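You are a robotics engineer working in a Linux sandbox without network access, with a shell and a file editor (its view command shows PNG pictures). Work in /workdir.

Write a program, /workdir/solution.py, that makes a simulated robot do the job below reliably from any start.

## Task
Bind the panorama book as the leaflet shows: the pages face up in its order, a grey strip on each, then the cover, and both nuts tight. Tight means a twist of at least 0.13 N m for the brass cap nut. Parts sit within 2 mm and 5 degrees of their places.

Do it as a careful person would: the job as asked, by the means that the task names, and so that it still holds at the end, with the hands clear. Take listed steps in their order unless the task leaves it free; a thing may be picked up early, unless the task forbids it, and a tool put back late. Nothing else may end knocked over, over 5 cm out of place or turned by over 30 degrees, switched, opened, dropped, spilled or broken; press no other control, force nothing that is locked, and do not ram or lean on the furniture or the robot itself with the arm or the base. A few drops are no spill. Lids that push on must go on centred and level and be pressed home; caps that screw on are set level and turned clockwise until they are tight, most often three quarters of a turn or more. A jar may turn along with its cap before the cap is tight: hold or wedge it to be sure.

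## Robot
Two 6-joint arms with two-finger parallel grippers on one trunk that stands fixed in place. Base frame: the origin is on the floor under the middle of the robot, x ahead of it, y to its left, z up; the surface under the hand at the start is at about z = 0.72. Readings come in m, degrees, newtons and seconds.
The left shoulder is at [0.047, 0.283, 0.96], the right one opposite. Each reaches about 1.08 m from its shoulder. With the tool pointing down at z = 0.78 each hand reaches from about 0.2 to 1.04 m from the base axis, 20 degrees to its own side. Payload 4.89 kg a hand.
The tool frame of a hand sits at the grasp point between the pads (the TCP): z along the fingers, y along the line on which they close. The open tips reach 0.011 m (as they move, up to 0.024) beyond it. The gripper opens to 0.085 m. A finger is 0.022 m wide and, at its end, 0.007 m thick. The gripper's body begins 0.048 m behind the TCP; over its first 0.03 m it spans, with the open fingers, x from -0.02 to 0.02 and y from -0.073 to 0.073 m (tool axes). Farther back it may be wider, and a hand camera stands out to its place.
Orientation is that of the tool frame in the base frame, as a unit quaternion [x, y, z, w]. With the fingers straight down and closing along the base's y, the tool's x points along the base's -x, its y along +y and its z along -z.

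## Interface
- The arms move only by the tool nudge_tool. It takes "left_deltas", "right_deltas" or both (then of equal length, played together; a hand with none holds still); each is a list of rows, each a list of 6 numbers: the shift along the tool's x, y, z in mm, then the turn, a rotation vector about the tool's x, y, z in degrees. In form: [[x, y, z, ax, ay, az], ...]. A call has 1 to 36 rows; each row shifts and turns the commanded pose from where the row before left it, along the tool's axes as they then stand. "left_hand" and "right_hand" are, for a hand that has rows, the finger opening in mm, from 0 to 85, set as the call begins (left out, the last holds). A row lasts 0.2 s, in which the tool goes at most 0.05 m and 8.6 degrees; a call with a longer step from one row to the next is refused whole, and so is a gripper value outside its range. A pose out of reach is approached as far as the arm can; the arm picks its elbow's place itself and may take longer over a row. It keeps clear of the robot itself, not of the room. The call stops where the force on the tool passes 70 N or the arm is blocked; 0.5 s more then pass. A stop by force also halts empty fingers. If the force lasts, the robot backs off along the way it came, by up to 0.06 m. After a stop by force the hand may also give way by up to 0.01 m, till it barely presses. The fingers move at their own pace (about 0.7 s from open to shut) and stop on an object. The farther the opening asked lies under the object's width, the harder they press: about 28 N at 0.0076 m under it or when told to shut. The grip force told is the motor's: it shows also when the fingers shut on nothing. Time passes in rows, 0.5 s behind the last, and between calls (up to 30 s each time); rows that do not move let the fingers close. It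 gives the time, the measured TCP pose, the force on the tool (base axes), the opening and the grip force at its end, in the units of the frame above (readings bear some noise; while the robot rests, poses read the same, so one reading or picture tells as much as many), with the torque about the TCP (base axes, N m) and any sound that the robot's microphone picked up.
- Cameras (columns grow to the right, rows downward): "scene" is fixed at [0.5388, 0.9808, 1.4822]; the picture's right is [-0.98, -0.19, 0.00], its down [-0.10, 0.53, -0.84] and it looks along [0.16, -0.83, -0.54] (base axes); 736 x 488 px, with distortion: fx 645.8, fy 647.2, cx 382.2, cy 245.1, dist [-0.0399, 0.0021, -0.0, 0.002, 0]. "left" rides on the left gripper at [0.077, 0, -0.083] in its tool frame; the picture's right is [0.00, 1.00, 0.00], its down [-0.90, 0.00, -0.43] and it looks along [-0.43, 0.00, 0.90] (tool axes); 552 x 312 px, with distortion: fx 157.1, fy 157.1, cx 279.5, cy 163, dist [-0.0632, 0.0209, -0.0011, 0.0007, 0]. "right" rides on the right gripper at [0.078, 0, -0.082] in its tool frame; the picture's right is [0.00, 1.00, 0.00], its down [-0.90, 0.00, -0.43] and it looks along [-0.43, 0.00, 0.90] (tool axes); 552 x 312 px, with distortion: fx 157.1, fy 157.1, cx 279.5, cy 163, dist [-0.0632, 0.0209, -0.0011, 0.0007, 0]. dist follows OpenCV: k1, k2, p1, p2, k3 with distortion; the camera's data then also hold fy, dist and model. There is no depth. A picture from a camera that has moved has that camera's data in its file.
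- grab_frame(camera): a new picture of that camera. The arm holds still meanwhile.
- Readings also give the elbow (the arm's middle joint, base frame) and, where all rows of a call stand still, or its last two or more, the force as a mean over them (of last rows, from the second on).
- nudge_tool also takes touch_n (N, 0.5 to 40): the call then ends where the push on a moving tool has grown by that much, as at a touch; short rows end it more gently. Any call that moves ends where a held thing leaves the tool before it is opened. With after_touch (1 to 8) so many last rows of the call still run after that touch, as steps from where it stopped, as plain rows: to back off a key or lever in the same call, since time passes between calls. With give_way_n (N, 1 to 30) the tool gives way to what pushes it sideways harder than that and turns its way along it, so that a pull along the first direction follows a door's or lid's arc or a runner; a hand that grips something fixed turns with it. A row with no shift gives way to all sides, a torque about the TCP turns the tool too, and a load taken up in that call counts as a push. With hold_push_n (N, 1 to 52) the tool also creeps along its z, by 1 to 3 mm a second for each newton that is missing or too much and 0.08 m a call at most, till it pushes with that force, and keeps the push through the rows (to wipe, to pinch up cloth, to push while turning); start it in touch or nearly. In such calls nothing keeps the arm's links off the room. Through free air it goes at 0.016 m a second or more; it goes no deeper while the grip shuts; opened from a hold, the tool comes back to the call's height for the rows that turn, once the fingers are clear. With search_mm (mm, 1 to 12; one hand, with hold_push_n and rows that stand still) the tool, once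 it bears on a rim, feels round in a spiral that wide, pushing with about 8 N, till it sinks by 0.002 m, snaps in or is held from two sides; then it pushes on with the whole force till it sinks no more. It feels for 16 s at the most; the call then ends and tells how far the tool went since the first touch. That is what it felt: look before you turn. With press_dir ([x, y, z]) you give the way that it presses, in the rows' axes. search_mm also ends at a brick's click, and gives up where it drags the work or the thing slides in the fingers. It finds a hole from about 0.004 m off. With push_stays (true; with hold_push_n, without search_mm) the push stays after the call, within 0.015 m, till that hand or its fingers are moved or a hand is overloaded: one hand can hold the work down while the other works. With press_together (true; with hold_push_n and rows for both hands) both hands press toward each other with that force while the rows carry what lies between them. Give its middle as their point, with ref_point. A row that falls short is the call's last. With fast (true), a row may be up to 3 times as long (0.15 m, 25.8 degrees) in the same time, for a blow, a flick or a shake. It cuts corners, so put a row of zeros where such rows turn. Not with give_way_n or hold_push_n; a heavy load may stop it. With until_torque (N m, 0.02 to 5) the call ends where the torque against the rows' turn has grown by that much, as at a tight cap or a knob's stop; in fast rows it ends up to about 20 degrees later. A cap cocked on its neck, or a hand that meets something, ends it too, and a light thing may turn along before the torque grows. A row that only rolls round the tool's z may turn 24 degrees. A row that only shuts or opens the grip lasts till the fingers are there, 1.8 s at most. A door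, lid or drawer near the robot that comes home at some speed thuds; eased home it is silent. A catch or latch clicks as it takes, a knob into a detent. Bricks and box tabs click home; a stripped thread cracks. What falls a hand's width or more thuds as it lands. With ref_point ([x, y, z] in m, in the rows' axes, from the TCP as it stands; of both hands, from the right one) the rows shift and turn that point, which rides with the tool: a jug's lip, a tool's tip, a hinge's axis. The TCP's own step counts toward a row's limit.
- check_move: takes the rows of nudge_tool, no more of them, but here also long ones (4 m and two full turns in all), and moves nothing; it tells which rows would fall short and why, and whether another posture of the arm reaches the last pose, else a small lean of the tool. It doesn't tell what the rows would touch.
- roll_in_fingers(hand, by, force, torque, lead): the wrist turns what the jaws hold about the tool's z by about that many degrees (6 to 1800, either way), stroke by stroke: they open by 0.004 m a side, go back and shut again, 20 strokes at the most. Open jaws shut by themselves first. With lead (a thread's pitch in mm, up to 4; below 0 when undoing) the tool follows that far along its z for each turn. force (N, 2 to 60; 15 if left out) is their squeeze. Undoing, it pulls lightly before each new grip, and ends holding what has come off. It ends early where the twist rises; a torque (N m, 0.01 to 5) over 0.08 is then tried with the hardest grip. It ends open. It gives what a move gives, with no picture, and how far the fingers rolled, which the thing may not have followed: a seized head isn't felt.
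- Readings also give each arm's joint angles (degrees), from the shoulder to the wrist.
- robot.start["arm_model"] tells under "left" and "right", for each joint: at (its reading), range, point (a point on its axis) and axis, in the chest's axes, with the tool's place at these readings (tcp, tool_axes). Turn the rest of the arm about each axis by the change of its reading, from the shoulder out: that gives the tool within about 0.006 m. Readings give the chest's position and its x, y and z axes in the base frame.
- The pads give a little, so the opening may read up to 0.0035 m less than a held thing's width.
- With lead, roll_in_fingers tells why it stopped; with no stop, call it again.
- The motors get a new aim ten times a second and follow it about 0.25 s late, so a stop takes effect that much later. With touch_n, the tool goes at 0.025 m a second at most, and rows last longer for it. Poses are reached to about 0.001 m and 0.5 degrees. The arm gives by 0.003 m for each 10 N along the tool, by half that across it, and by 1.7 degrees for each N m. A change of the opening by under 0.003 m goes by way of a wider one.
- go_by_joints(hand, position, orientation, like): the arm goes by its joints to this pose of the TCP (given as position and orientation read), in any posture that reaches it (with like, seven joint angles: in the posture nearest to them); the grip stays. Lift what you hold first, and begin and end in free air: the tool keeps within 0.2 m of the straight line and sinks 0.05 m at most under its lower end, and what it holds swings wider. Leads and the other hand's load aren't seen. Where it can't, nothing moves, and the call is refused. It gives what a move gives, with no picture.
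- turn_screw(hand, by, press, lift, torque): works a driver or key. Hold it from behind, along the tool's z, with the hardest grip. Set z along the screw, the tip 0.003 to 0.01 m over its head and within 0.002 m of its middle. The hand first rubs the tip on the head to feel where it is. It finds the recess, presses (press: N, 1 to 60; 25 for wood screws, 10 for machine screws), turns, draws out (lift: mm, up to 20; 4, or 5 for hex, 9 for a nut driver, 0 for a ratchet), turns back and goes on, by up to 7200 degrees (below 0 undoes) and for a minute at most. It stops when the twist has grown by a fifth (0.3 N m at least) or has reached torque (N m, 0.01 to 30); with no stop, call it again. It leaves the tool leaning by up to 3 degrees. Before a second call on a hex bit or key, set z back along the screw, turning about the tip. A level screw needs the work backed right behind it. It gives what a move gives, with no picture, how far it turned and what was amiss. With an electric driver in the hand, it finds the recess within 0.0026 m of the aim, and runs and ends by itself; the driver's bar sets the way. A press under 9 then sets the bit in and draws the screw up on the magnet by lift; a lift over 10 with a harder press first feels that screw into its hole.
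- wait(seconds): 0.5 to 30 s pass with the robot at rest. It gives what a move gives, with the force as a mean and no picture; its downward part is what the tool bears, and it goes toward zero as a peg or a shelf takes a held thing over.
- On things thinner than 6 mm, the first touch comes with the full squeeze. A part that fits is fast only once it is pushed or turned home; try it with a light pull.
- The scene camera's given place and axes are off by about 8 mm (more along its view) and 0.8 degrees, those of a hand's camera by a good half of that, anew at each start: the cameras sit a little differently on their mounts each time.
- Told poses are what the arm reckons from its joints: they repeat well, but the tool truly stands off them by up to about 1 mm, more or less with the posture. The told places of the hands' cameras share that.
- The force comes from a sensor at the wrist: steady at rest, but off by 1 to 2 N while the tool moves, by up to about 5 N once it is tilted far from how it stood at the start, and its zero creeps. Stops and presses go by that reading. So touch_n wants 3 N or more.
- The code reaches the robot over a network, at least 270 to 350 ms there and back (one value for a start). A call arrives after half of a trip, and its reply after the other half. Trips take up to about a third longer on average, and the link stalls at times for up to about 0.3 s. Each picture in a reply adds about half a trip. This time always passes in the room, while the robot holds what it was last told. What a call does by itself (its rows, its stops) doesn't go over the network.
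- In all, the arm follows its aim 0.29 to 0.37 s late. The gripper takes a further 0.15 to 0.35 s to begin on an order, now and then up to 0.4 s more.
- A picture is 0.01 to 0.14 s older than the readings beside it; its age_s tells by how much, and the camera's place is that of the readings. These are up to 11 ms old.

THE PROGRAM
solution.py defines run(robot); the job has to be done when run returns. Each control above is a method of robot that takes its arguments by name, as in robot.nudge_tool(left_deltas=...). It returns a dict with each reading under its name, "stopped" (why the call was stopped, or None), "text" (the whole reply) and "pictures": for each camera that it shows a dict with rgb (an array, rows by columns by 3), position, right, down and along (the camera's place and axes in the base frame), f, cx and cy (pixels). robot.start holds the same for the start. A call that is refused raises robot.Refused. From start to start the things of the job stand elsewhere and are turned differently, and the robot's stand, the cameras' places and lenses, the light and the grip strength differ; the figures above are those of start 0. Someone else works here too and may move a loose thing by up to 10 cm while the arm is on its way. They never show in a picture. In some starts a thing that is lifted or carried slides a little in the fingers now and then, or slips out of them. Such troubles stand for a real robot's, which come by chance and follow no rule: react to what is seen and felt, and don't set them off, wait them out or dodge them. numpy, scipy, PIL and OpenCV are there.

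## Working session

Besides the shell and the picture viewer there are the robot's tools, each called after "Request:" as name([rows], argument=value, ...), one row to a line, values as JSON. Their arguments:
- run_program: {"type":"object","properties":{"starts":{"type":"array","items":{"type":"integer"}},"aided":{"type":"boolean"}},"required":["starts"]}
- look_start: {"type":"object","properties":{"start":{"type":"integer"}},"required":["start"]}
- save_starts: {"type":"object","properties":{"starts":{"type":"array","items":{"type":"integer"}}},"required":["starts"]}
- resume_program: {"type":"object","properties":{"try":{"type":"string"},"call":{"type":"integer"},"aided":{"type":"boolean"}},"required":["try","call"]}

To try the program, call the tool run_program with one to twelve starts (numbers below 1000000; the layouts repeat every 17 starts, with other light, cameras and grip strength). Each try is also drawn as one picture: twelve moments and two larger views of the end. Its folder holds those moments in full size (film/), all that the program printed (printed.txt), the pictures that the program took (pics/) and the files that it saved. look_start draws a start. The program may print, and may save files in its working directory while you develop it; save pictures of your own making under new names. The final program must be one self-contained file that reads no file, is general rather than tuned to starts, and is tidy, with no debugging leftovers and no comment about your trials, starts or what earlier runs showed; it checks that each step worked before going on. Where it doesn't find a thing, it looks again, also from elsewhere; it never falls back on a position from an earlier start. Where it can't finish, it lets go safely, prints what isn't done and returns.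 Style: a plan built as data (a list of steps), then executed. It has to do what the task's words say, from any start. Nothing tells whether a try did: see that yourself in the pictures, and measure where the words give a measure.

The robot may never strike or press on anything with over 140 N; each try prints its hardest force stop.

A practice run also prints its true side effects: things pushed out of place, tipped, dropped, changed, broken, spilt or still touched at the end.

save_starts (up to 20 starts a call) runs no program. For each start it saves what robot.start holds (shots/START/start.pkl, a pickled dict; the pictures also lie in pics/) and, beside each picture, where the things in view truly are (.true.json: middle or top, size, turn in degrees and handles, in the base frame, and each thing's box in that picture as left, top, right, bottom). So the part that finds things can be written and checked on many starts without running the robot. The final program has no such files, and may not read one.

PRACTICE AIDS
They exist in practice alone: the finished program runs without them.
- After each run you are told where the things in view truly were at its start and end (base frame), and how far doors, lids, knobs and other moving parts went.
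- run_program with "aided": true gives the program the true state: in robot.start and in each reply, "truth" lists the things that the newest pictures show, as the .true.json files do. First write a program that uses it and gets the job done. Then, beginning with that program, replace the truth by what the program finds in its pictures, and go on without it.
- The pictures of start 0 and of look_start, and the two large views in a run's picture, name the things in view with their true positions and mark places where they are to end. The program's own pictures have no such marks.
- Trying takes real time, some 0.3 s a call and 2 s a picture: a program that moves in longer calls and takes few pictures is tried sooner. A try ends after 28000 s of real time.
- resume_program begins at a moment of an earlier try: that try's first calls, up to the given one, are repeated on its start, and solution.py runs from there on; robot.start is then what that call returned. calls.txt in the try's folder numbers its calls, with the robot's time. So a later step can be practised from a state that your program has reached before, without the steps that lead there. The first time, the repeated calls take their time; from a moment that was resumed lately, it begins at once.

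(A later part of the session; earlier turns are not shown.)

```bash
cd /workdir; cat src/35_scene.py src/40_arm.py
```

```text
def measure_anew(guess, views):
    """As measure, but also trying what the guess is easily mistaken for."""
    def likelihood(candidate):
        return candidate.score - 0.002 * slope(candidate.pose) + 0.12 * (candidate.kind == "rest")

    thing = measure(guess, views)
    kind, rivals = thing.kind, []
    if kind in ("cover", "book") or (kind in PAGE_ORDER and thing.score < 0.6):
        rivals.append(Thing(kind, thing.pose @ turn("z", 180)))
    if kind in RESTS:
        rivals += [Thing(other, thing.pose @ pose((0, y, 0))) for other in RESTS for y in (-10, 10) if other != kind]
    if thing.score < 0.75 and thing.shape.play[3]:
        level = levelled(thing.pose, thing.pose[2, 3] + 3)
        rivals += [Thing(kind, level @ turn("x", roll)) for roll in (-78, -50, -22, 22, 50, 78)]
        rivals += [Thing(kind, thing.pose @ pose((x, 0, 0))) for x in ((-30, -15, 0, 15, 30) if kind == "strip" else (0,))]
    return max([thing] + [measure(rival, views) for rival in rivals], key=likelihood)


class Chart:
    """What the views show, laid out on level planes over the table, one map for each colour."""

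    CELL, MARGIN, BORDER = 2.0, 280.0, 115

    def __init__(self, views):
        places = np.array([view.pose[:2, 3] for view in views])
        self.views, self.planes = views, {}
        self.origin = places.min(0) - self.MARGIN
        self.size = np.ceil((np.ptp(places, axis=0) + 2 * self.MARGIN) / self.CELL).astype(int)
        self.cells = self.origin + self.CELL * lattice(*map(range, self.size)).reshape(*self.size, 2)
        self.open = np.ones(self.size, np.uint8)

    def pixels(self, points):
        return ((points[..., :2] - self.origin) / self.CELL)[..., ::-1]

    def plane(self, height):
        if height not in self.planes:
            maps, total = np.zeros((len(LAYER), *self.size), np.float32), np.zeros(self.size, np.float32)
            for view in self.views:
                corner = ((view.pose[:2, 3] - self.MARGIN - self.origin) / self.CELL).astype(int)
                window = tuple(slice(c, c + int(2 * self.MARGIN / self.CELL)) for c in corner)
                cells = self.cells[window]
                pixels = view.project(np.dstack([cells, np.full(cells.shape[:2], height)])).astype(np.float32)
                slant = np.linalg.norm(cells - view.pose[:2, 3], axis=2) / (view.pose[2, 3] - height)
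                weight = (sample(view.clear, pixels) * np.exp(-3 * slant ** 2)).astype(np.float32)
                total[window] += weight
                for layer, colour in zip(maps, np.split(view.layers, len(LAYER))):
                    layer[window] += weight * sample(colour, pixels)
            self.planes[height] = maps / (255 * (total + 1e-3))
        return self.planes[height] * self.open

    def patch(self, thing, margin):
        points = thing.shape.corners
        points = apply(thing.pose, points + margin * np.sign(points - points.mean(0)) * (1, 1, 0))
        return cv2.fillConvexPoly(np.zeros_like(self.open), cv2.convexHull(self.pixels(points).round().astype(np.int32)), 1)

    def close(self, thing):
        """Takes the thing's patch out of the maps."""
        self.open &= 1 - self.patch(thing, 2)

    def table(self):
        """A map of as much of the table as the views show: how far inside its edge each cell lies."""
        ground = cv2.blur(self.plane(TABLE)[LAYER["ground"]], (3, 3)) > 0.6
        ground = cv2.morphologyEx(ground.astype(np.uint8), cv2.MORPH_OPEN, np.ones((9, 9), np.uint8))
        parts = cv2.findContours(cv2.dilate(ground, np.ones((41, 41), np.uint8)), cv2.RETR_EXTERNAL, cv2.CHAIN_APPROX_NONE)[0]
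        ground &= cv2.fillPoly(np.zeros_like(ground), [max(parts, key=cv2.contourArea)], 1)
        top = cv2.fillConvexPoly(np.zeros_like(ground), cv2.convexHull(cv2.findNonZero(ground)), 1)
        return cv2.distanceTransform(top, cv2.DIST_L2, 3) * self.CELL

    def best_guess(self, kind, levels=None):
        """The level pose at which a kind of thing matches the maps best."""
        shape, best = SHAPES[kind], Thing(kind, np.eye(4))
        width = np.ptp(shape.points, axis=0)[:2].min()
        stride = 1 if kind in ("strip", "nut") else 3 if kind in RESTS else 2
        yaws = {"nut": (0,), "leaflet": range(-120, -59, 2)}.get(kind, range(0, 180 if shape.half_turn else 360, 4))
        # A part that leans looks narrower, and the middle of a strip may be hidden.
        variants = [(0.7, 0)] * bool(shape.play[3]) + [(1, 0)] + [(0.4, 0), (1, -45), (1, 45)] * (kind == "strip")
        for level in levels or shape.levels:
            maps = self.plane(TABLE + min((0, 5, 13, 22, 33, 44, 55, 66), key=lambda z: abs(z - level - np.median(shape.spots[:, 2]))))
            around = cv2.blur(maps[shape.layer[0]], (int(width / self.CELL) + 3,) * 2)[::stride, ::stride]
            seeds = np.argwhere(around > min(0.6 * around.max(), 0.2 if kind == "strip" else 0.4)) * stride
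            if around.max() < 0.06:
                continue
            maps = np.pad(maps, ((0, 0), (0, self.BORDER), (0, self.BORDER)))
            steps = np.array([maps.shape[2], 1])
            for yaw, (narrowing, slide) in itertools.product(yaws, variants):
                local = turn("z", yaw) @ pose((slide, 0, 0))
                offsets = (apply(local, shape.spots * (1, narrowing, 1))[:, :2] / self.CELL).round().astype(int)
                spots = offsets @ steps + shape.spot_layer * maps[0].size
                scores = maps.ravel()[(seeds @ steps)[:, None] + spots] @ np.float32(shape.spot_weight)
                if scores.max() > best.score:
                    best = Thing(kind, pose(np.r_[self.cells[tuple(seeds[scores.argmax()])], TABLE + level]) @ local, scores.max())
        return best


def shared(thing, other, solids=slice(None)):
    """Which spots of a thing's rim lie over or under the other thing, or some of its solids."""
    points = apply(inverse(other.pose) @ thing.pose, thing.shape.spots[thing.shape.inside])[:, :2]
    box = np.reshape(other.shape.solids[solids], (-1, 3, 2))[:, :2]
    return np.all((points > box.min((0, 2))) & (points < box.max((0, 2))), 1)


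def overlap(thing, other):
    return shared(thing, other).mean()


def way_out(strip, page):
    """The shortest slide, in its own axes, that takes a strip out of a page without more of it going into the frame."""
    for length, angle in lattice(range(5, 200, 5), range(0, 360, 5)):
        slide = length * turn("z", angle)[:3, 0]
        if not overlap(Thing("strip", strip.pose @ pose(slide)), page):
            way = [shared(Thing("strip", strip.pose @ pose(slide * share)), page, slice(1)) for share in np.linspace(0, 1, 8)]
            if np.mean(np.any(way, 0) & ~way[0]) < 0.04:
                return slide
    raise Trouble("the strip has no way out of the page")


def hides(page, strip, views):
    """Whether the views show the page and not the strip where the two cross."""
    spots, rated = np.flatnonzero(shared(strip, page)), best_views(strip, views)
    return len(spots) > 2 and bool(rated) and np.quantile(spot_values(strip.shape, strip.pose[None], rated)[1][0, spots], 0.35) < 0.3


def lies_on(upper, lower):
    points = apply(inverse(upper.pose) @ lower.pose, lower.shape.face)
    below = np.all(np.abs(points[:, :2]) < upper.shape.corners[:, :2].max(0) - 0.5, 1)
    return below.sum() > 1 and upper.under != lower.kind and (lower.under == upper.kind or points[below, 2].mean() < 2.8)


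def apart(thing, other):
    return np.linalg.norm(thing.centre - other.centre)


# Kinds that are searched for together, how many of them at most, and the match that is enough.
SEARCH = (((*PAGE_ORDER, "cover"), 6, 0.5), (("strip",), 6, 0.25), (("nut",), 3, 0.4), (RESTS, 4, 0.35))
HIDING = {"book": (np.eye(4), (-HALF_LENGTH, HALF_LENGTH, -HALF_WIDTH, HALF_WIDTH, 0, POST + 4)),
          "leaflet": (turn("x", -25), (-225, 225, -5, 10, -5, 310))}


class Scene:
    """The things on the table, as last seen."""

    def __init__(self, views):
        self.things, self.fixed, self.stack = [], {}, []
        self.overview = Chart(views)
        self.table = self.overview.table()
        for kind in ("leaflet", "book"):
            shown = self.masked(views)
            chart, found = Chart(shown), []
            for _ in range(2):
                guess = chart.best_guess(kind)
                if guess.score > 0.3:
                    found.append(measure_anew(guess, shown))
                    chart.close(guess)
            if any(thing.score > 0.45 for thing in found):
                self.fixed[kind] = max(found, key=lambda thing: thing.score)

    @property
    def level(self):
        """How high the bound parts stand on the back cover."""
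        return sum(RISE[thing.kind] for thing in self.stack)

    def of_kind(self, *kinds):
        return [thing for thing in self.things if thing.kind in kinds]

    def lying_on(self, thing):
        return [other for other in self.of_kind(*RISE) if other is not thing and lies_on(other, thing)]

    def holder(self, thing):
        """The bound page that a thing is wedged in, if there is one."""
        return next((page for page in self.stack if page.kind == thing.under and overlap(thing, page)), None)

    def on_book(self):
        """The loose things that stick in the bound pages or lie on them."""
        top = Thing("cover", shifted(self.fixed["book"].pose, UP * (self.level - COVER)))
        return [thing for thing in self.things if self.holder(thing)] or self.lying_on(top)

    def inside_table(self, points):
        return sample(self.table, self.overview.pixels(points))

    def possible(self, thing, others):
        """Whether a thing can lie as it seems to: on the table, and not where one of the others is."""
        limit = {"nut": 0.1, "strip": 0.35}.get(thing.kind, 0.6)
        return (np.mean(self.inside_table(apply(thing.pose, thing.shape.sole)[None]) > 0) > 0.3
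                and all(overlap(thing, other) < limit for other in others))

    def masked(self, views, subject=None):
        """The views, less what lies off the table, the leaflet and, unless the subject lies on it, the book."""
        masked = []
        for view in views:
            rays = view.camera.rays @ view.pose[:3, :3].T
            ground = view.pose[:3, 3] + rays * (view.pose[2, 3] - TABLE) / np.maximum(-rays[..., 2:], 1e-3)
            hidden = self.inside_table(ground) < 3
            for kind, thing in self.fixed.items():
                if not (kind == "book" and subject and overlap(subject, thing)):
                    hidden |= view.shows(thing.pose @ HIDING[kind][0], HIDING[kind][1])
            masked.append(view.without(hidden))
        return masked

    def update(self, views):
        """Checks the known things against the views and adds what else they show."""
        whole, views = views, self.masked(views)
        chart, things = Chart(views), []
        for kinds, count, enough in SEARCH:
            sure, doubtful, unseen = [], [], []
            for thing in (thing for thing in self.things if thing.kind in kinds):
                shown, score = rate(thing, views)
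                if shown < 0.6:
                    unseen.append(thing)
                elif score > (0.7 * thing.score if thing.kind in RESTS else 0.68):
                    sure.append(thing)
                elif score > 0.6 * enough:
                    doubtful.append(measure(thing, views, 0.5))
            for thing in sure + unseen:
                chart.close(thing)
            known = sure + unseen + [thing for thing in things if thing.kind == "yellow" and "nut" in kinds]
            sure += self.search(chart, kinds, count - len(sure), enough, known, [thing.kind for thing in sure + self.stack])
            for thing in [thing for thing in doubtful if thing.score > 0.8 * enough] + unseen:
                if all(other.kind != thing.kind for other in sure) if kinds[0] in PAGE_ORDER else self.possible(thing, sure):
                    sure.append(thing)
                    chart.close(thing)
            things += sure
        self.things = things
        for strip in self.of_kind("strip"):
            if rate(strip, views)[0] > 0.6 and not self.holder(strip):
                strip.under = next((page.kind for page in self.of_kind(*PAGE_ORDER, "cover") if hides(page, strip, views)), None)
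        self.search_wedged(whole)

    def review(self, thing, views):
        """Takes in close views of a thing and of what lies round it."""
        if overlap(thing, self.fixed["book"]):
            self.things.remove(thing)
            self.search_book(thing, self.masked(views, thing))
        self.update(views)
        found = min(self.of_kind(thing.kind), key=lambda other: apart(other, thing), default=None)
        if found and apart(found, thing) < 50:
            seen = found if self.holder(found) else measure_anew(found, self.masked(views, found))
            found.pose, found.score, found.closeups = seen.pose, seen.score, views
            if found.score < 0.2:
                self.things.remove(found)

    def search_book(self, guess, views):
        """Looks for a part that should lie on the book or half on it."""
        known = [thing for thing in self.things + self.stack[-1:] if thing.kind == guess.kind]
        seen = measure_anew(guess, views)
        if seen.score < 0.6:
            chart = Chart(views)
            for thing in known:
                chart.close(thing)
            guess = chart.best_guess(guess.kind, (BED + self.level, BED + (self.level + POST) / 2, BED + POST))
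            if guess.score > 0.15:
                seen = max(seen, measure_anew(guess, views), key=lambda thing: thing.score)
        if seen.score > 0.35 and all(apart(seen, thing) > 6 for thing in known):
            self.things.append(seen)

    def search_wedged(self, views):
        """Looks for a strip that sticks in a bound page, having come along with it."""
        chart, found = Chart(self.masked(views, self.fixed["book"])), []
        for page in (page for page in self.stack if page.kind in PAGE_ORDER):
            chart.open = chart.patch(page, 70) - chart.patch(page, 3)
            for _ in range(3):
                guess = chart.best_guess("strip", (page.pose[2, 3] + 1 - TABLE,))
                if guess.score < 0.12:
                    break
                chart.close(guess)
                strip = measure(guess, chart.views, freedom=SLIDING)
                sticks_out = np.max(np.abs(apply(inverse(page.pose) @ strip.pose, strip.shape.corners))[:, :2] - (X, Y)) > 16
                if strip.score > 0.2 and sticks_out and hides(page, strip, chart.views):
                    print("   wedged?", page.kind, "%.2f %.2f %.2f" % (guess.score, strip.score, overlap(strip, page)), strip.centre.round())  # DEV
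                    found.append(replace(strip, under=page.kind))
        if found:
            strip = max(found, key=lambda strip: strip.score)
            self.things = [thing for thing in self.things if thing.kind != "strip" or overlap(thing, strip) < 0.3] + [strip]

    def search(self, chart, kinds, count, enough, known, settled):
        """Up to `count` more things of these kinds, the best matches first."""
        single = kinds[0] in PAGE_ORDER
        guesses = {kind: chart.best_guess(kind) for kind in kinds if not (single and kind in settled)}
        found = []
        for _ in range(count + 3):
            guess = max(guesses.values(), key=lambda thing: thing.score, default=None)
            if guess is None or guess.score < 0.15 or len(found) >= count:
                break
            thing = measure_anew(guess, chart.views)
            if thing.score > enough and self.possible(thing, known + found):
                found.append(thing)
                chart.close(thing)
                if single:
                    del guesses[thing.kind]
            elif single:
                del guesses[guess.kind]
                continue
            else:
                chart.close(guess)
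            guesses = {kind: chart.best_guess(kind) if overlap(old, guess) > 0.1 or not single else old
                       for kind, old in guesses.items()}
        return found
# -------------------------------------------------------------------------------------- arms

WRIST_LIMIT = 168.0


class Arm:
    """One arm with its gripper and camera. `aim` follows the pose that the arm is told."""

    def __init__(self, robot, side):
        self.robot, self.side, self.reading = robot, side, robot.start
        model = robot.start["arm_model"][side]
        joints = (np.array(model["point"]) + robot.start["chest position"]) * 1000
        across = np.array(model["axis"][1])
        links = np.diff(joints[2:5], axis=0)
        self.base = joints[0]
        self.span = np.linalg.norm(links - np.outer(links @ across, across), axis=1).sum()
        self.offset = (joints[5] - joints[0]) @ across
        self.wrist_link = abs((joints[6] - joints[5]) @ model["axis"][5])
        self.hand_length = np.linalg.norm((np.array(model["tcp"]) - model["point"][6]) * 1000) + self.wrist_link
        self.aim = self.measured()
        self.camera = Camera(robot.start["pictures"][side], self.aim)
        self.load = None

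    def measured(self):
        axes = Rotation.from_quat(self.reading[self.side + "_orientation"]).as_matrix()
        return pose(np.array(self.reading[self.side + "_position"]) * 1000, axes)

    @property
    def opening(self):
        return self.reading[self.side + "_gripper_width"] * 1000

    @property
    def force(self):
        return np.array(self.reading[self.side + "_wrist_force"])

    @property
    def torque(self):
        return self.reading[self.side + "_ft_torque"][2]

    @property
    def grip_force(self):
        return self.reading[self.side + "_grip_force"]

    @property
    def holds(self):
        return bool(self.load) and -min(3, 0.7 * self.load.width) < self.opening - self.load.width < 4 and self.grip_force > 5

    def posture(self, tool):
        """Spare reach, turn of the last joint, bearing of the arm and the two wrist centres."""
        along = tool[:3, 2]
        outer = tool[:3, 3] - self.hand_length * along
        ray = (outer - self.base)[:2]
        bearing = np.arctan2(ray[1], ray[0]) - np.arcsin(self.offset / np.linalg.norm(ray))
        ahead = np.array([np.cos(bearing), np.sin(bearing), 0.0])
        across = np.array([-ahead[1], ahead[0], 0.0])
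        link = unit(np.array([-along[2] * across[1], along[2] * across[0],
                              along[0] * across[1] - along[1] * across[0]]))
        inner = outer - self.wrist_link * link
        spare = self.span - np.hypot((inner - self.base) @ ahead, inner[2] - self.base[2])
        roll = np.degrees(np.arctan2(-link @ tool[:3, 1], -link @ tool[:3, 0]))
        return spare, roll, np.degrees(bearing), inner, outer

    def reaches(self, tool, spare=3.0):
        room, roll = self.posture(tool)[:2]
        return room >= spare and abs(roll) <= WRIST_LIMIT

    def outward(self, point):
        return unit(np.r_[(point - self.base)[:2], 0.0])

    def drawn_in(self, tool, spare=3.0):
        """The pose, moved toward the shoulder as far as it takes to be within reach."""
        for _ in range(4):
            lack = spare - self.posture(tool)[0]
            if lack > 0:
                tool = shifted(tool, -lack * self.outward(tool[:3, 3]))
        return tool

    def between(self, start, end, step, angle):
        """Poses from start to end; the wrist turns the way that its joint allows."""
        ends = []
        for tool in (start, end):
            yaw, lean = yaw_and_lean(tool)
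            _, roll, bearing = self.posture(tool)[:3]
            ends.append(np.r_[tool[:3, 3], roll + bearing + wrap(yaw - roll - bearing), lean])
        change = ends[1] - ends[0]
        swing = np.hypot(change[3], np.degrees(np.linalg.norm(change[4:])))
        count = max(1, int(np.ceil(max(np.linalg.norm(change[:3]) / step, swing / angle))))
        states = (ends[0] + change * i / count for i in range(1, count))
        return [self.drawn_in(tool_pose(s[:3], s[3], s[4:]), 1.0) for s in states] + [end]

    def path(self, *targets, step=44.0):
        path = [self.aim]
        for target in targets:
            path += self.between(path[-1], target, step, 7.5)
        return path

    def follow(self, path, opening=None, lag=8.0, **options):
        """Goes along the poses. Returns why the arm stopped short, or None."""
        if opening is not None:
            options[self.side + "_hand"] = float(np.clip(opening, 0, 85))
        while len(path) > 1:
            part, path = path[:37], path[36:]
            steps = [untwist(inverse(a) @ b) for a, b in zip(part, part[1:])]
            options[self.side + "_deltas"] = [np.r_[s[:3], np.degrees(s[3:])].round(4).tolist() for s in steps]
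            self.reading = self.robot.nudge_tool(**options)
            self.aim = part[-1]
            if self.reading["stopped"] or distance(self.measured(), self.aim) > lag:
                self.aim = self.measured()
                return self.reading["stopped"] or "fell short"
        return None

    def move(self, *targets, opening=None, step=44.0):
        path = self.path(*targets, step=step)
        reason = self.follow(path + path[-1:], opening)
        if reason:
            raise Trouble(f"the {self.side} arm stopped: {reason}")

    def feel(self, target, slow=8.0, force=3.5):
        """Goes straight to the target, the last mm slowly. Tells whether it touched something."""
        way = (target - self.aim)[:3, 3]
        near = shifted(target, -unit(way) * min(slow, np.linalg.norm(way)))
        if self.follow(self.path(near, step=4.0) + self.between(near, target, 1.0, 2.0), touch_n=force) is None:
            return False
        self.aim = shifted(target, unit(way) * (unit(way) @ (self.measured() - target)[:3, 3]))
        return True

    def press(self, opening=None):
        """Keeps a light push along the fingers for a moment, or while they move."""
        self.follow([self.aim] * 4, opening, hold_push_n=4)
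        self.aim = self.measured()

    def bear_down(self, force, *targets, **options):
        """Pushes straight down, on the spot or on the way through the targets."""
        down = self.aim[:3, :3].T @ -UP
        self.follow([self.aim] * 2 + self.path(*targets, step=2.5), hold_push_n=force, press_dir=down.tolist(), **options)
        self.aim = self.measured()

    def roll(self, degrees, step, **options):
        """Turns the hand about its own axis. Returns why it stopped short, or None."""
        angles = np.linspace(0, degrees, int(abs(degrees) / step) + 2)
        return self.follow([self.aim @ turn("z", angle) for angle in angles], **options)

    def lift(self, height, step=10.0):
        self.move(self.drawn_in(shifted(self.aim, UP * height)), step=step)

    def grip(self, opening):
        self.move(opening=opening)

    def look(self):
        picture = self.robot.grab_frame(camera=self.side)["pictures"][self.side]
        view = View(picture, self.camera, self.opening, self.measured()[:3, 3])
        self.aim = self.aim @ twist(0.3 * untwist(inverse(self.aim) @ view.tool))
        return view
```

```bash
cd /workdir; cat src/45_grasps.py
```

```text
# ------------------------------------------------------------------------------------ grasps

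def gripper_points(opening, closed=None):
    """Points on the gripper's underside in the tool frame, over all the way that its fingers close."""
    closed = opening if closed is None else closed
    tip, half = tip_reach(closed), opening / 2
    finger = np.vstack([lattice(np.linspace(-11, 11, 5), np.linspace(closed / 2, half + 7.2, 4), [tip]),
                        *(lattice((-11, 0, 11), (half, half + 7 + 0.4 * rise), [tip - rise]) for rise in (4, 8, 12, 17)),
                        lattice((-15, 0, 15), (half + 10, half + 20), (tip - 22, tip - 34)),
                        lattice((-20, 20), (12, 42, 73), [-45])])
    return np.vstack([finger, finger * (1, -1, 1), lattice((60, 97), (-20, 0, 20), (-58, -100))])


SHUT_FINGERS = gripper_points(0)
# Balls that cover a hand with its camera and wrist: x, y and z in the tool frame, and the radius.
HAND = np.array([(0, 0, 10, 15), (0, -25, -25, 22), (0, 25, -25, 22), (0, -45, -60, 28), (0, 45, -60, 28), (78, 0, -83, 32)]
                + [(0, 0, -z, 48) for z in range(110, 300, 45)], float)


def clearances(tools, other):
    """How far a hand in each of these poses stays from a hand in the other pose."""
    balls = np.array([apply(tool, HAND[:, :3]) for tool in tools])
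    gaps = np.linalg.norm(balls[:, :, None] - apply(other, HAND[:, :3]), axis=3)
    return (gaps - HAND[:, 3] - HAND[:, 3:]).min((1, 2))


class Relief:
    """How high the things on the table stand, mm by mm."""

    ORIGIN, SIZE = np.array([400, -800]), np.array([900, 1600])

    def __init__(self, things):
        heights = np.full(self.SIZE, TABLE, np.float32)
        for thing in things:
            normal = thing.pose[:3, 2]
            for box in thing.shape.solids:
                points = apply(thing.pose, corners(box)) - (*self.ORIGIN, 0)
                low, high = (np.clip(bound[:2].round().astype(int), 0, self.SIZE) for bound in (points.min(0), points.max(0) + 1))
                if np.all(high > low):
                    outline = cv2.convexHull(((points[:, :2] - low)[:, ::-1] * 16).astype(np.int32))
                    inside = cv2.fillConvexPoly(np.zeros(high - low, np.uint8), outline, 1, shift=4)
                    cells = lattice(*map(range, low, high)).reshape(*(high - low), 2)
                    top = np.minimum(points[1, 2] - (cells - points[1, :2]) @ normal[:2] / normal[2], points[:, 2].max())
                    window = heights[low[0]:high[0], low[1]:high[1]]
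                    window[:] = np.maximum(window, inside * top)
        self.maps = {0: heights}

    def room(self, places, points, margin):
        """For each pose, how far the lowest of the points stays above all that is within the margin."""
        if margin not in self.maps:
            disc = np.linalg.norm(lattice(*[range(-margin, margin + 1)] * 2), axis=1) < margin + 0.5
            self.maps[margin] = cv2.dilate(self.maps[0], disc.reshape(2 * margin + 1, -1).astype(np.uint8))
        places = np.float32(places)
        x, y, z = (places[..., axis, :3] @ np.float32(points).T + places[..., axis, 3:] for axis in range(3))
        rows, columns = (np.clip(c - first + 0.5, 0, size - 1).astype(int) for c, first, size in zip((x, y), self.ORIGIN, self.SIZE))
        return (z - self.maps[margin][rows, columns]).min(-1)


@dataclass
class Span:
    """Two opposite edges to take a part by: their y, their heights, and how low the tips should go."""
    sides: tuple
    tops: tuple
    level: float
    cost: float = 0.0


SPANS = {colour: [Span((-Y, Y), (PAGE, HINGE), -1.5), Span((-Y, 10), (PAGE, PAGE), HINGE, 1.0)] for colour in PAGE_ORDER}
SPANS.update(strip=[Span((-8, 8), (STRIP, STRIP), -1.5)], cover=[Span((-Y, Y), (COVER, COVER), -1.5)],
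             nut=[Span((-NUT_RADIUS, NUT_RADIUS), (NUT, NUT), 3.0)])
# The gap between a pad and the part on the way down, the margin kept to other things, and the cost.
APPROACHES = ((5.0, 4, 0.0), (3.0, 2, 0.8), (1.5, 1, 2.5), (1.2, 0, 6.0))


@dataclass
class Grasp:
    """A way to take a thing.

    `lands` tells if the tips go down on something, `slack` how far short they may stop, and `hold` is
    the thing's pose in the tool frame.
    """
    thing: Thing
    tool: np.ndarray
    width: float
    opening: float
    lands: bool
    slack: float
    cost: float
    hold: np.ndarray


def grasps(thing, relief):
    """The ways to take a thing by two opposite edges without touching others."""
    if thing.kind == "nut":
        grid = lattice([0], range(0, 360, 10), (0, -6, 6, -12, 12), range(-40, 41, 8), [0])
    else:
        upright = np.degrees(np.arctan2(-thing.pose[2, 1], thing.pose[2, 2]))
        rolls = np.r_[0, -5, 5, -10, 10, np.clip((0.75 * upright, upright), -25, 25)]
        grid = lattice(range(-60, 61, 5), [0], rolls, range(-40, 41, 8), (0, 180))
    offset, spin, roll, pitch, flip = grid.T
    spun = Rotation.from_euler("z", spin, degrees=True)
    axes = (spun * Rotation.from_euler("XYZ", np.c_[roll, pitch, flip], degrees=True)).as_matrix() @ FINGERS_DOWN[:3, :3]
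    along = axes[:, :, 2]
    lean = np.degrees(np.arccos(np.clip(-along @ thing.pose[2, :3], -1, 1)))
    corner = np.abs(np.tan(np.radians(pitch))) * (thing.kind != "nut")
    found = []
    for span, (gap, margin, tightness) in itertools.product(SPANS[thing.kind], APPROACHES):
        def point(y, z):
            return spun.apply(np.c_[offset, np.full((len(offset), 2), (y, z))])

        middle = point(np.mean(span.sides), (np.mean(span.tops) + max(span.level, 0)) / 2)

        def depth(y, z):
            return np.sum((point(y, z) - middle) * along, 1)

        if span.level == HINGE:
            wanted = depth(span.sides[1], HINGE) - 11 * corner - (gap + 7.5) * np.sin(np.radians(np.maximum(-roll, 0)))
        else:
            wanted = np.maximum(*(depth(y, span.level) for y in span.sides)) - 7 * corner
        widths = np.ptp(span.sides) * np.cos(np.radians(roll)) + (min(span.tops) - max(span.level, 0)) * np.abs(np.sin(np.radians(roll)))
        reached, room, tools = wanted.copy(), np.zeros(len(grid)), np.zeros((len(grid), 4, 4))
        for width in np.unique(widths):
            chosen = np.flatnonzero((widths == width) & (lean < 45))
            points = gripper_points(width + 2 * gap, width)
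            for _ in range(3):
                reached[chosen] += np.minimum(room[chosen], 0) / np.cos(np.radians(lean[chosen]))
                tools[chosen] = thing.pose @ poses(middle[chosen] + (reached[chosen, None] - tip_reach(width)) * along[chosen], axes[chosen])
                room[chosen] = relief.room(tools[chosen], points, margin)
        bites = np.array([(reached + 7 * corner - depth(y, top)) * -along[:, 2] for y, top in zip(span.sides, span.tops)])
        bite = bites.min(0) / (2.5 if thing.kind == "nut" else 1)
        costs = (span.cost + tightness + (offset / 32) ** 2 + (pitch / 22) ** 2 + (lean / 40) ** 2 + np.minimum((roll / 7) ** 2, 5 + np.abs(roll) / 8)
                 + 0.8 * np.maximum(3.3 - bite, 0) ** 2)
        for k in np.flatnonzero((lean < 45) & (room > -0.2) & (bite > 1.0) & (bites.max(0) < 32)):
            lands = room[k] < 1 or span.level == HINGE
            found.append(Grasp(thing, tools[k], widths[k], widths[k] + 2 * gap, lands, 2.5 if lands else 4.0, costs[k],
                               inverse(tools[k]) @ thing.pose @ turn("z", spin[k])))
    return found


def pinches(thing, relief):
    """The ways to take a part that leans steeply by its two faces, at its upper edge. It lines up with the fingers as they close."""
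    steepness = np.degrees(np.arctan2(abs(thing.pose[2, 1]), thing.pose[2, 2]))
    if thing.kind == "nut" or steepness < 24:
        return []
    side, half = np.sign(thing.pose[2, 1]), thing.shape.corners[:, 1].max()
    thickness, depth = SPANS[thing.kind][0].tops[int(side > 0)], min(half + 1, 14)
    grid, found = lattice(range(-50, 51, 10), range(-30, 31, 10), (0, 180)), []
    offset, pitch, flip = grid.T
    edges = thing.pose @ poses(np.c_[offset, np.full((len(grid), 2), (side * half, thickness / 2))])
    axes = Rotation.from_euler("ZXZ", np.c_[pitch, np.full(len(grid), -90 * side), flip], degrees=True).as_matrix()
    fingers = poses(0 * grid, axes) @ pose((0, 0, tip_reach(thickness) - depth)) @ FINGERS_DOWN
    for lean, (gap, margin, tightness) in itertools.product(range(-20, 51, 10), APPROACHES):
        skew = 90 - steepness - lean
        if not -6 < skew < (70 if thing.kind == "strip" else 32):
            continue
        sway = min(depth * np.tan(np.radians(skew)), 2 * half * np.sin(np.radians(skew)))
        opening = thickness + abs(sway) + gap + 4
        lined_up = edges @ turn("x", side * skew) @ pose((0, 0, (sway + 4 - gap) / 2))
        tools, points, back = lined_up @ fingers, gripper_points(opening, thickness), np.zeros(len(grid))
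        for _ in range(3):
            room = relief.room(tools @ poses(-back[:, None] * UP), points, margin)
            back += np.clip(room, -20, 0) / tools[:, 2, 2]
        tools = tools @ poses(-back[:, None] * UP)
        soles = lattice((-8, 0, 8), np.outer((-1, 1), opening / 2 + np.array([1.5, 3.5, 5.5])).ravel(), [tip_reach(thickness)])
        lands = relief.room(tools, soles, 0) < 1.5
        hover = np.where(lands, 0, np.clip(1.5 - room, 0, 1.5))
        bites = depth - back - hover
        costs = (3 + tightness + (offset / 32) ** 2 + (pitch / 22) ** 2 + (lean / 30) ** 2 + 3 * (depth / np.maximum(bites, 1) - 1)
                 + (skew / (50 if thing.kind == "strip" else 14)) ** 2)
        for k in np.flatnonzero((room > -0.3) & (bites > 0.3 * depth) & (tools[:, 2, 2] < -0.55)):
            tool = tools[k] @ pose((0, 0, -hover[k]))
            hold = inverse(tool) @ lined_up[k] @ inverse(edges[k]) @ thing.pose
            found.append(Grasp(thing, tool, thickness, opening, lands[k], max(bites[k] - 2, 2.5), costs[k], hold))
    return found


def pushes(thing, shift, outward):
    """How shut fingers can slide a part by a shift: the cost, their pose, their stroke, and whether they rub on its top or shove from behind."""
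    half, way = thing.shape.corners[:, :2].max(0), unit(shift)
    local = (way @ thing.pose[:3, :3])[:2]
    axis = np.abs(local).argmax()
    spots = []
    if abs(local[axis]) > (0.99, 0.94)[axis]:
        spots += [(gap / 20, -np.sign(local[axis]) * (half[axis] + gap) * np.eye(3)[axis], 5.0, False) for gap in (10, 14, 18, 23)]
    for spot in lattice((0, -20, 20, -40, 40), (0, -4, 4)) if abs(thing.pose[2, 0]) < 0.25 else ():
        # A rubbed part lags behind the fingers, so they go farther, as far as they can stay on it.
        lead = min(0.6 * np.linalg.norm(shift), np.min((half + 3 - spot * np.sign(local)) / (np.abs(local) + 1e-6)))
        spots.append((2.5 + abs(spot[0]) / 40 - lead / np.linalg.norm(shift), np.r_[spot, thing.shape.top], lead, True))
    found = []
    for lean, yaw in lattice(np.radians(range(0, 41, 8)), range(0, 360, 90)):
        tool = tool_pose((0, 0, 0), heading(thing.pose) + yaw, lean * np.cross(outward, UP)[:2]) @ pose((0, 0, -tip_reach(0)))
        tool = shifted(tool, -UP * apply(tool, SHUT_FINGERS)[:, 2].min())
        found += [(cost + lean * (1 + 4 * rubs), shifted(tool, apply(thing.pose, spot)), shift + lead * way, rubs) for cost, spot, lead, rubs in spots]
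    return found


def finger_zone(kind):
    """Points on the ground beside a part that must be free if it is to be taken by its middle."""
    half = SHAPES[kind].corners[:, 1].max()
    return lattice(range(-15, 16, 5), np.r_[half:half + 16:4, -half:-half - 16:-4], [0])
```

```bash
cd /workdir; sed -n 1,420p src/50_job.py
```

```text
# ----------------------------------------------------------------------- moving about, looking

PARK = {"left": tool_pose((500, 600, 1020), 0), "right": tool_pose((500, -600, 1020), 0)}
# Where each camera looks down from to survey the table: x, y, yaw and outward lean.
SURVEY = {"right": ((600, -430, 0, 0), (740, -430, 0, 0), (840, -430, 0, 15), (830, -170, 0, 18),
                    (730, -170, 0, 0), (600, -170, 0, 0), (720, -290, 90, 0), (760, -160, -90, 0)),
          "left": ((600, 280, 0, 0), (740, 280, 0, 0), (840, 280, 0, 15), (810, 50, 0, 22),
                   (720, 50, 0, 0), (600, 50, 0, 0), (720, 40, 90, 0), (760, 220, -90, 0))}
# Each new survey is made from elsewhere: its shift in x and y, and its height.
SURVEY_SHIFTS = ((0, 0, 975), (-20, 60, 960), (10, -50, 990))
WIDE = 85.0


def fmt(matrix):  # DEV
    return "(%.1f %.1f %.1f | %.1f %.1f %.1f)" % (*matrix[:3, 3], *np.degrees(untwist(matrix)[3:]))  # DEV


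class Lookout:
    """Moves the two hands over the table and keeps the scene up to date."""

    def __init__(self, robot):
        self.robot = robot
        self.arms = [Arm(robot, side) for side in ("right", "left")]
        self.scene, self.books, self.surveys = None, {}, 0

    def relief(self, without=None):
        """The heights of all things but one; a strip that it hides may as well stick in it as lie under it."""
        things = self.scene.things + self.scene.stack + list(self.scene.fixed.values()) if self.scene else []
        return Relief([replace(thing, pose=shifted(thing.pose, UP * 3)) if without and thing.under == without.kind else thing
                       for thing in things if thing is not without])

    def travel(self, arm, target, opening=None):
        """Takes the hand to the target, no higher over the things than it has to go."""
        for other in self.arms:
            if other is not arm:
                self.park(other)
        points = np.vstack([gripper_points(width) for width in (arm.opening, opening or arm.opening)]
                           + ([apply(arm.load.hold, arm.load.shape.sole)] if arm.load else []))
        relief = self.relief()
        for back, rise in itertools.product((0, 40, 120), range(0, 160, 10)):
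            height = (max if arm.load else min)(arm.aim[2, 3], target[2, 3]) + rise
            first, second = (arm.drawn_in(shifted(end, (-back, 0, max(height - end[2, 3], 0)))) for end in (arm.aim, target))
            room = relief.room([first] + arm.between(first, second, 6.0, 3.0), points, 4)
            if room.min() > 12 or (len(room) < 6 and room.min() > max(2, min(room[0], room[-1]) - 1)):
                break
        arm.move(first, second, target, opening=opening, step=30.0 if arm.load else 44.0)

    def park(self, arm):
        if distance(arm.aim, PARK[arm.side]) > 20:
            arm.move(arm.drawn_in(shifted(arm.aim, (-20, 0, max(0, 900 - arm.aim[2, 3]))), 10), PARK[arm.side])

    def viewpoints(self, arm, centre, yaw):
        """Two poses from which the hand's camera sees a place well."""
        relief = self.relief()
        for back, lean, turned in itertools.product((0, 50, 120, 250), np.radians(range(0, 46, 5)), (0, 180)):
            outward = arm.outward(centre)
            frame = twist(np.r_[centre - back * outward, lean * np.cross(outward, UP)]) @ turn("z", yaw + turned)
            tools = [frame @ pose((52, y, 78)) @ FINGERS_DOWN for y in (-55, 55)]
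            rooms = relief.room(tools, gripper_points(WIDE), 4)
            tools = [shifted(tool, UP * max(0, 14 - room)) for tool, room in zip(tools, rooms)]
            if rooms.min() > -60 and all(arm.reaches(tool, 6) for tool in tools):
                return sorted(tools, key=lambda tool: distance(tool, arm.aim))
        raise Trouble("there is no place to look from")

    def look_from(self, arm, tools):
        views = []
        for tool in tools:
            self.travel(arm, tool, WIDE)
            views.append(arm.look())
        return views

    def inspect(self, arm, thing, yaw=None):
        yaw = yaw_and_lean(arm.aim)[0] if yaw is None else yaw
        views = self.look_from(arm, self.viewpoints(arm, thing.centre, yaw))
        self.scene.review(thing, views)
        print("inspect", arm.side[0], thing.kind, thing.centre.round(), "->", [(t.centre.round(1).tolist(), round(slope(t.pose)), round(t.score, 2)) for t in self.scene.things if t.closeups is views])  # DEV
        return views

    def sweep(self, arm):
        tools = []
        for x, y, yaw, lean in SURVEY[arm.side]:
            place = np.array([x, y, 0.0]) + SURVEY_SHIFTS[self.surveys % len(SURVEY_SHIFTS)]
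            tool = tool_pose((0, 0, 0), yaw, np.radians(lean) * np.cross(arm.outward(place), UP)[:2])
            tools.append(arm.drawn_in(shifted(tool, place - (tool @ arm.camera.told)[:3, 3]), 8))
        return self.look_from(arm, tools)

    def survey(self):
        """Looks over the whole table; the first time, it also calibrates the cameras and finds the book."""
        sweeps = [self.sweep(arm) for arm in self.arms]
        views = sum(sweeps, [])
        self.surveys += 1
        if not self.scene:
            for arm, own in zip(self.arms, sweeps):
                arm.camera.calibrate(own)
            scene = Scene(views)
            if "book" not in scene.fixed:
                raise Trouble("the book is not to be seen")
            self.scene = scene
        self.scene.update(views)
        print("survey", [(t.kind[:3], *t.centre[:2].round().astype(int).tolist(), round(t.score, 1)) for t in self.scene.things])  # DEV
        if not self.books:
            self.measure_book()

    def measure_book(self):
        """Measures the book with each arm that can work on it, from where it will do that."""
        for arm in self.arms[::-1]:
            book = self.scene.fixed["book"]
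            tools = [book.pose @ turn("z", flip) @ pose((0, y, POST + 26)) @ FINGERS_DOWN for flip in (0, 180) for y in (-35, 35)]
            tools = [arm.drawn_in(tool, 6) for tool in tools]
            if max(np.linalg.norm((tool - book.pose)[:2, 3]) for tool in tools) < 80:
                views = self.look_from(arm, tools)
                if self.scene.stack:
                    book = Thing("book", self.posts_in(views, book.pose), book.score)
                else:
                    book = measure(book, views, 0.5)
                self.scene.fixed["book"], self.books[arm.side] = book, book.pose
                self.scene.search_wedged(views)
                print("book", arm.side, fmt(book.pose), "%.2f" % book.score, fmt(inverse(book.pose) @ self.posts_in(views, book.pose)))  # DEV
        if not self.books:
            raise Trouble("the book is out of reach")

    def posts_in(self, views, book):
        """The book's pose, going by what is left to be seen of its posts."""
        shape = copy.copy(SHAPES["book"])
        shape.set_edges(posts(self.scene.level))
        return fit_edges(shape, book, views, shape.play * SLIDING)


# ---------------------------------------------------------------------------- handling the parts

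SQUEEZE = 5.5
# How far a held part may lie from where it is thought to be: if all went well, if it slid, and after a long pull.
HELD_PLAY = np.r_[2.0, 0.3, 0.7, np.radians((1.0, 0.5, 0.3))]
SLID_PLAY = np.r_[5.0, 0.4, 3.0, np.radians((3.0, 6.0, 0.4))]
DRAWN_PLAY = np.r_[18.0, 0.3, 1.0, np.radians((2.0, 2.0, 0.3))]
# What detours cost, on the scale of the grasps.
RELAY, DRAG, ASIDE, RETRY = 6.0, 11.0, 14.0, 4.0
# The push that keeps the book in its jig (N), and how far an arm gives sideways (mm for each N).
HOLD_DOWN, GIVE = 35.0, 0.45


@dataclass
class Load:
    """A held part: its pose in the tool frame as last seen, and as it was when it last moved there."""
    kind: str
    width: float
    hold: np.ndarray
    anchor: np.ndarray

    @property
    def shape(self):
        return SHAPES[self.kind]

    @property
    def pinched(self):
        return abs(self.hold[2, 1]) > 0.8


@dataclass
class Move:
    """The next thing to do to a loose part: to take it by a grasp, with the other hand as a brace or not, or to slide it along."""
    cost: float
    arm: Arm
    thing: Thing
    tool: np.ndarray
    grasp: Grasp = None
    brace: np.ndarray = None
    shift: np.ndarray = None
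    rubs: bool = False


class Handler(Lookout):
    """Gets parts into a hand, by way of moving them or others first if it has to."""

    def __init__(self, robot):
        super().__init__(robot)
        self.failures = []

    def fetch(self, kind, takers, usable):
        """Ends with a part of this kind in one of the takers' hands, held in a usable way."""
        surveyed = False
        for _ in range(14):
            move = self.next_move(kind, usable)
            if not surveyed and (not move or (move.cost > DRAG and self.missing(kind))):
                self.search(kind)
                surveyed = True
            elif not move:
                break
            elif not move.thing.seen_by(move.arm.camera):
                self.inspect(move.arm, move.thing, yaw_and_lean(move.tool)[0])
            elif not move.grasp:
                self.drag(move)
            elif move.brace is not None:
                self.unwedge(move)
            else:
                self.pick(move.arm, move.grasp)
                if move.thing.kind == kind and usable(move.arm, move.arm.load, self.relief()):
                    self.failures.clear()
                    return move.arm
                self.put_down(move.arm, takers if move.thing.kind == kind else self.arms)
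        raise Trouble(f"found no {kind} part that can be taken")

    def missing(self, kind):
        """Whether fewer parts of a kind are known than there must be."""
        known = sum(thing.kind == kind for thing in self.scene.things + self.scene.stack)
        return known < {"strip": len(PAGE_ORDER), "nut": 2}.get(kind, 1)

    def search(self, kind):
        """Looks all over the table again and, if a part is still missing, on the book."""
        self.survey()
        if self.missing(kind):
            thing = Thing(kind, shifted(self.scene.fixed["book"].pose, UP * self.scene.level))
            self.scene.things.append(thing)
            self.inspect(self.nearest_arm(thing), thing, 90 * self.surveys)

    def nearest_arm(self, thing):
        return max(self.arms, key=lambda arm: arm.posture(tool_pose(thing.centre, 0))[0])

    def next_move(self, kind, usable):
        """The cheapest move toward taking such a part; what is clearly seen to lie on the book goes first."""
        things = self.scene.on_book()
        moves = [move for thing in things for move in self.moves(thing, usable if thing.kind == kind else None)]
        if not moves and all(thing.score < 0.5 for thing in things):
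            moves = [move for thing in self.scene.of_kind(kind) for move in self.moves(thing, usable)]
        print("  moves", [(m.thing.kind[:3], int(m.thing.centre[1]), m.arm.side[0], "g" if m.grasp else "d", round(m.cost, 1)) for m in sorted(moves, key=lambda m: m.cost)[:4]])  # DEV
        return min(moves, key=lambda move: move.cost, default=None)

    def moves(self, thing, usable, depth=0):
        """What can be done to take a thing, or to clear the way to it."""
        if self.scene.holder(thing):
            return self.braced_moves(thing)
        others = self.scene.lying_on(thing) if depth < 2 else []
        moves = [] if others else self.own_moves(thing, usable)
        if not others and not depth and all(move.cost > ASIDE for move in moves):
            others = [other for other in self.scene.of_kind(*RISE)
                      if other is not thing and Relief([other]).room(levelled(thing.pose, TABLE), thing.shape.sole, 12) < -1]
            if not thing.closeups:
                moves.append(Move(ASIDE, self.nearest_arm(thing), thing, tool_pose(thing.centre, heading(thing.pose))))
        return moves + [replace(move, cost=move.cost + ASIDE) for other in others for move in self.moves(other, None, depth + 1)]

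    def retries(self, tool, radius=12):
        return RETRY * sum(distance(tool, failed) < radius for failed in self.failures)

    def ranked(self, options):
        """The grasps with their costs, the cheapest first. Failures count most against the very spot."""
        costs = [grasp.cost + self.retries(grasp.tool) + self.retries(grasp.tool, 100) / 2 for grasp in options]
        return sorted(zip(costs, options), key=lambda pair: pair[0])

    def braced_moves(self, strip):
        """For each arm, the best grasp of a wedged strip that leaves room for the other hand on the book."""
        relief, moves = self.relief(strip), []
        options, shift = self.ranked(grasps(strip, relief)), strip.pose[:3, :3] @ way_out(strip, self.scene.holder(strip))
        for arm in self.arms:
            braces, wrist = self.braces(self.helper(arm)), (0, 0, -arm.hand_length, 1)
            for cost, grasp in options if len(braces) else ():
                fitting = braces[((grasp.tool - braces) @ wrist)[:, 1] * np.sign(arm.base[1]) > 150]
                way = [shifted(grasp.tool, shift * share) for share in np.linspace(0, 1, 8)]
                if len(fitting) and relief.room(way, gripper_points(grasp.width), 0).min() > -2:
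                    fitting = fitting[np.minimum(clearances(fitting, way[0]), clearances(fitting, way[-1])) > 25]
                    if len(fitting) and arm.reaches(way[0], 20) and arm.reaches(way[-1], 20):
                        moves.append(Move(cost - strip.seen_by(arm.camera), arm, strip, grasp.tool, grasp, fitting[0], shift))
                        break
        return moves

    def own_moves(self, thing, usable):
        relief, whole = self.relief(thing), self.relief()
        options, moves = self.ranked(grasps(thing, relief) + pinches(thing, relief)), []
        for arm in self.arms:
            bias = (8 * max(0.0, 0.65 - thing.score) - 0.002 * arm.posture(tool_pose(thing.centre, 0))[0]
                    - 1.0 * thing.seen_by(arm.camera)
                    - 1.0 * any(lies_on(thing, other) for other in self.scene.of_kind(*RISE) if other is not thing))
            best = None
            for cost, grasp in options:
                if best and cost + bias >= best.cost:
                    break
                if arm.reaches(grasp.tool, 6):
                    direct = not usable or usable(arm, Load(thing.kind, grasp.width, grasp.hold, grasp.hold), whole)
                    if direct or not best:
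                        best = Move(cost + bias + RELAY * (not direct), arm, thing, grasp.tool, grasp)
            if not best or best.cost > DRAG:
                moves += [replace(move, cost=move.cost + bias) for move in self.drags(arm, thing, relief)]
            moves += [best] if best else []
        return moves

    def slides(self, thing, relief):
        """The shifts, the shortest first, that take a part to where the fingers get round it."""
        shape = thing.shape
        flat = levelled(thing.pose, apply(thing.pose, shape.corners)[:, 2].min())
        for length, angle in itertools.product((20, 35, 50, 70, 95, 120, 145), sorted(range(-180, 180, 15), key=lambda a: abs(abs(a) - 90))):
            shift = length * (flat @ turn("z", angle))[:3, 0]
            end = shifted(flat, shift)
            way = [shifted(flat, shift * share) for share in np.linspace(5 / length, 1, length // 5)]
            spots = [spot for spot in end @ poses(lattice((0, -40, 40), [0], [0])) if relief.room(spot, finger_zone(thing.kind), 2) > -2.5]
            takes = [spot @ pose((0, 0, 25)) @ turn("y", pitch) @ FINGERS_DOWN for spot in spots for pitch in (0, -14, 14)]
            if (relief.room(way, shape.sole, 0).min() > -2.5 and self.scene.inside_table(apply(end, shape.sole)[None]).mean() > 15
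                    and any(arm.posture(take)[0] > 15 for arm in self.arms for take in takes)):
                yield shift

    def drags(self, arm, thing, relief):
        """The cheapest way, if there is one, to slide a part to a better place."""
        best, whole = [], self.relief()
        for shift in self.slides(thing, relief) if thing.kind != "nut" else ():
            basis = DRAG + np.linalg.norm(shift) / 50
            if best and basis >= best[0].cost:
                break
            options = [(basis + cost + self.retries(tool), tool, stroke, rubs) for cost, tool, stroke, rubs in pushes(thing, shift, arm.outward(thing.centre))]
            for cost, tool, stroke, rubs in sorted(options, key=lambda option: option[0]):
                if best and cost >= best[0].cost:
                    break
                tools = [shifted(tool, stroke * share) for share in np.linspace(0, 1, 12)]
                if (arm.reaches(tools[0], 6) and arm.reaches(tools[-1], 6) and relief.room(tools, SHUT_FINGERS, 2).min() > (0.5 if rubs else -1)
                        and (rubs or whole.room(tool, SHUT_FINGERS, 2) > -1)):
                    best = [Move(cost, arm, thing, tool, shift=stroke, rubs=rubs)]
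        return best

    def drag(self, move):
        """Sets the shut fingers on a part or behind it, and slides it along."""
        arm, thing = move.arm, move.thing
        print("drag", thing.kind, arm.side, move.rubs, fmt(thing.pose), move.shift.round(), fmt(inverse(thing.pose) @ move.tool @ FINGERS_DOWN))  # DEV
        self.failures.append(move.tool)
        self.travel(arm, arm.drawn_in(shifted(move.tool, UP * 25)), 0)
        self.home_in(arm, shifted(move.tool, UP * 12), 1.0)
        touched = arm.feel(shifted(arm.aim, -UP * (20 if move.rubs else 13.5)), slow=14)
        print("  touch", touched, fmt(inverse(move.tool) @ arm.measured()))  # DEV
        start = arm.aim
        if touched and (move.rubs or start[2, 3] > move.tool[2, 3] + 2.5):
            arm.bear_down(6, shifted(start, move.shift))
        elif not move.rubs:
            arm.feel(shifted(start, move.shift), slow=0, force=12)
        print("  dragged", fmt(inverse(move.tool) @ arm.measured()), arm.force.round(1), arm.reading["stopped"])  # DEV
        thing.pose = shifted(thing.pose, 0.7 * (arm.aim - start)[:3, 3] * (1, 1, 0))
        arm.lift(25)
        self.forget_closeups()
        self.inspect(arm, thing)

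    def forget_closeups(self):
        for thing in self.scene.things:
            thing.closeups = ()

    def home_in(self, arm, target, tolerance=0.45):
        """Brings the tool, or the holes of the part that it holds, right over their places."""
        for slack in (0.0, 0.0, 0.1, 0.2, 0.35, 0.5, np.inf):
            view = arm.look()
            hold, points = np.eye(4), [(0, 0, tip_reach(arm.opening))]
            if arm.load:
                self.see_load(arm, view)
                hold, points = arm.load.hold, hole_places(arm.load.kind)
            errors = apply(view.tool @ hold, points) - apply(target, points)
            print("    home", errors.round(1).tolist())  # DEV
            if max(np.linalg.norm(errors[:, :2], axis=1).max(), np.abs(errors[:, 2]).max() - 0.8) < tolerance + slack:
                return
            correction = untwist(inverse(view.tool) @ target @ inverse(hold))
            arm.move(arm.aim @ twist(correction * np.r_[np.where(np.abs(correction[:3]) < 2, 0.7, 1), 0.8, 0.8, 0.8]))

    def pick(self, arm, grasp):
        self.close_on(arm, grasp, self.approach(arm, grasp))
        self.lift_off(arm, grasp.thing)

    def approach(self, arm, grasp):
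        """Brings the open fingers over a part, with a last look on the way. Returns the pose to close them in."""
        thing = grasp.thing
        print("pick", thing.kind, arm.side, fmt(thing.pose), "%.2f" % thing.score, "cost %.1f w %.0f/%.0f" % (grasp.cost, grasp.width, grasp.opening), grasp.lands, fmt(inverse(grasp.hold) @ FINGERS_DOWN))  # DEV
        self.forget_closeups()
        self.travel(arm, arm.drawn_in(grasp.tool @ pose((0, 0, -25))), grasp.opening)
        views = self.scene.masked([arm.look()], thing)
        place = thing.pose if slope(thing.pose) > 40 else fit_edges(thing.shape, thing.pose, views, thing.shape.play * SLIDING)
        shown, score = rate(Thing(thing.kind, place), views)
        print("  last look", fmt(inverse(thing.pose) @ place), "%.2f %.2f" % (shown, score))  # DEV
        if distance(place, thing.pose) > 3 or (shown > 0.4 and score < 0.5 * min(thing.score, 1) and slope(place) < 40):
            raise Trouble(f"the {thing.kind} part has moved")
        tool = place @ inverse(thing.pose) @ grasp.tool
        self.failures.append(tool)
        if grasp.opening - grasp.width < 5 or grasp.width < 10:
            self.home_in(arm, tool @ pose((0, 0, -18)), 0.5)
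        else:
            arm.move(tool @ pose((0, 0, -18)))
        return tool

    def close_on(self, arm, grasp, tool):
        """Lowers the open fingers and closes them; where their tips meet something, they keep in touch with it."""
        def short():
            return tip_reach(grasp.width) - tip_reach(arm.opening) - (inverse(tool) @ arm.measured())[2, 3]

        growth = tip_reach(grasp.width) - tip_reach(grasp.opening)
        goal = arm.aim @ pose((0, 0, 18))
        if arm.feel(goal @ pose((0, 0, (growth + 4) * grasp.lands)), slow=11):
            print("  touch", fmt(inverse(tool) @ arm.measured()), "growth %.1f" % growth)  # DEV
            arm.press()
            print("  press", fmt(inverse(tool) @ arm.measured()), arm.force.round(1), "short %.1f" % short())  # DEV
            if short() > 1 and grasp.opening - grasp.width > 5.5 and grasp.width > 10:
                arm.press(grasp.width + 2)
                arm.press()
                print("  press", fmt(inverse(tool) @ arm.measured()), arm.force.round(1), "short %.1f" % short())  # DEV
            if short() > grasp.slack:
                raise Trouble("the fingers came down on something")
            arm.press(grasp.width - SQUEEZE)
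        else:
            arm.move(goal @ pose((0, 0, 1.5 * grasp.lands)))
            print("  no touch", fmt(inverse(tool) @ arm.measured()), "growth %.1f" % growth)  # DEV
            arm.grip(grasp.width - SQUEEZE)
        hold = shifted(grasp.hold, (inverse(arm.measured()) @ tool)[:3, 3] * (1, 0, 1))
        print("  grip %.1f" % arm.opening, arm.grip_force, fmt(inverse(tool) @ arm.measured()), arm.force.round(1))  # DEV
        arm.load = Load(grasp.thing.kind, grasp.width, hold, hold)
        if not arm.holds:
            arm.load = None
            arm.grip(grasp.opening)
            raise Trouble(f"the fingers missed the {grasp.thing.kind} part")

    def lift_off(self, arm, thing):
        self.scene.things.remove(thing)
        arm.lift(25, step=6.0)
        self.see_load(arm, arm.look())
        self.failures.pop()

    def helper(self, arm):
        return self.arms[arm is self.arms[0]]

    def braces(self, arm):
```

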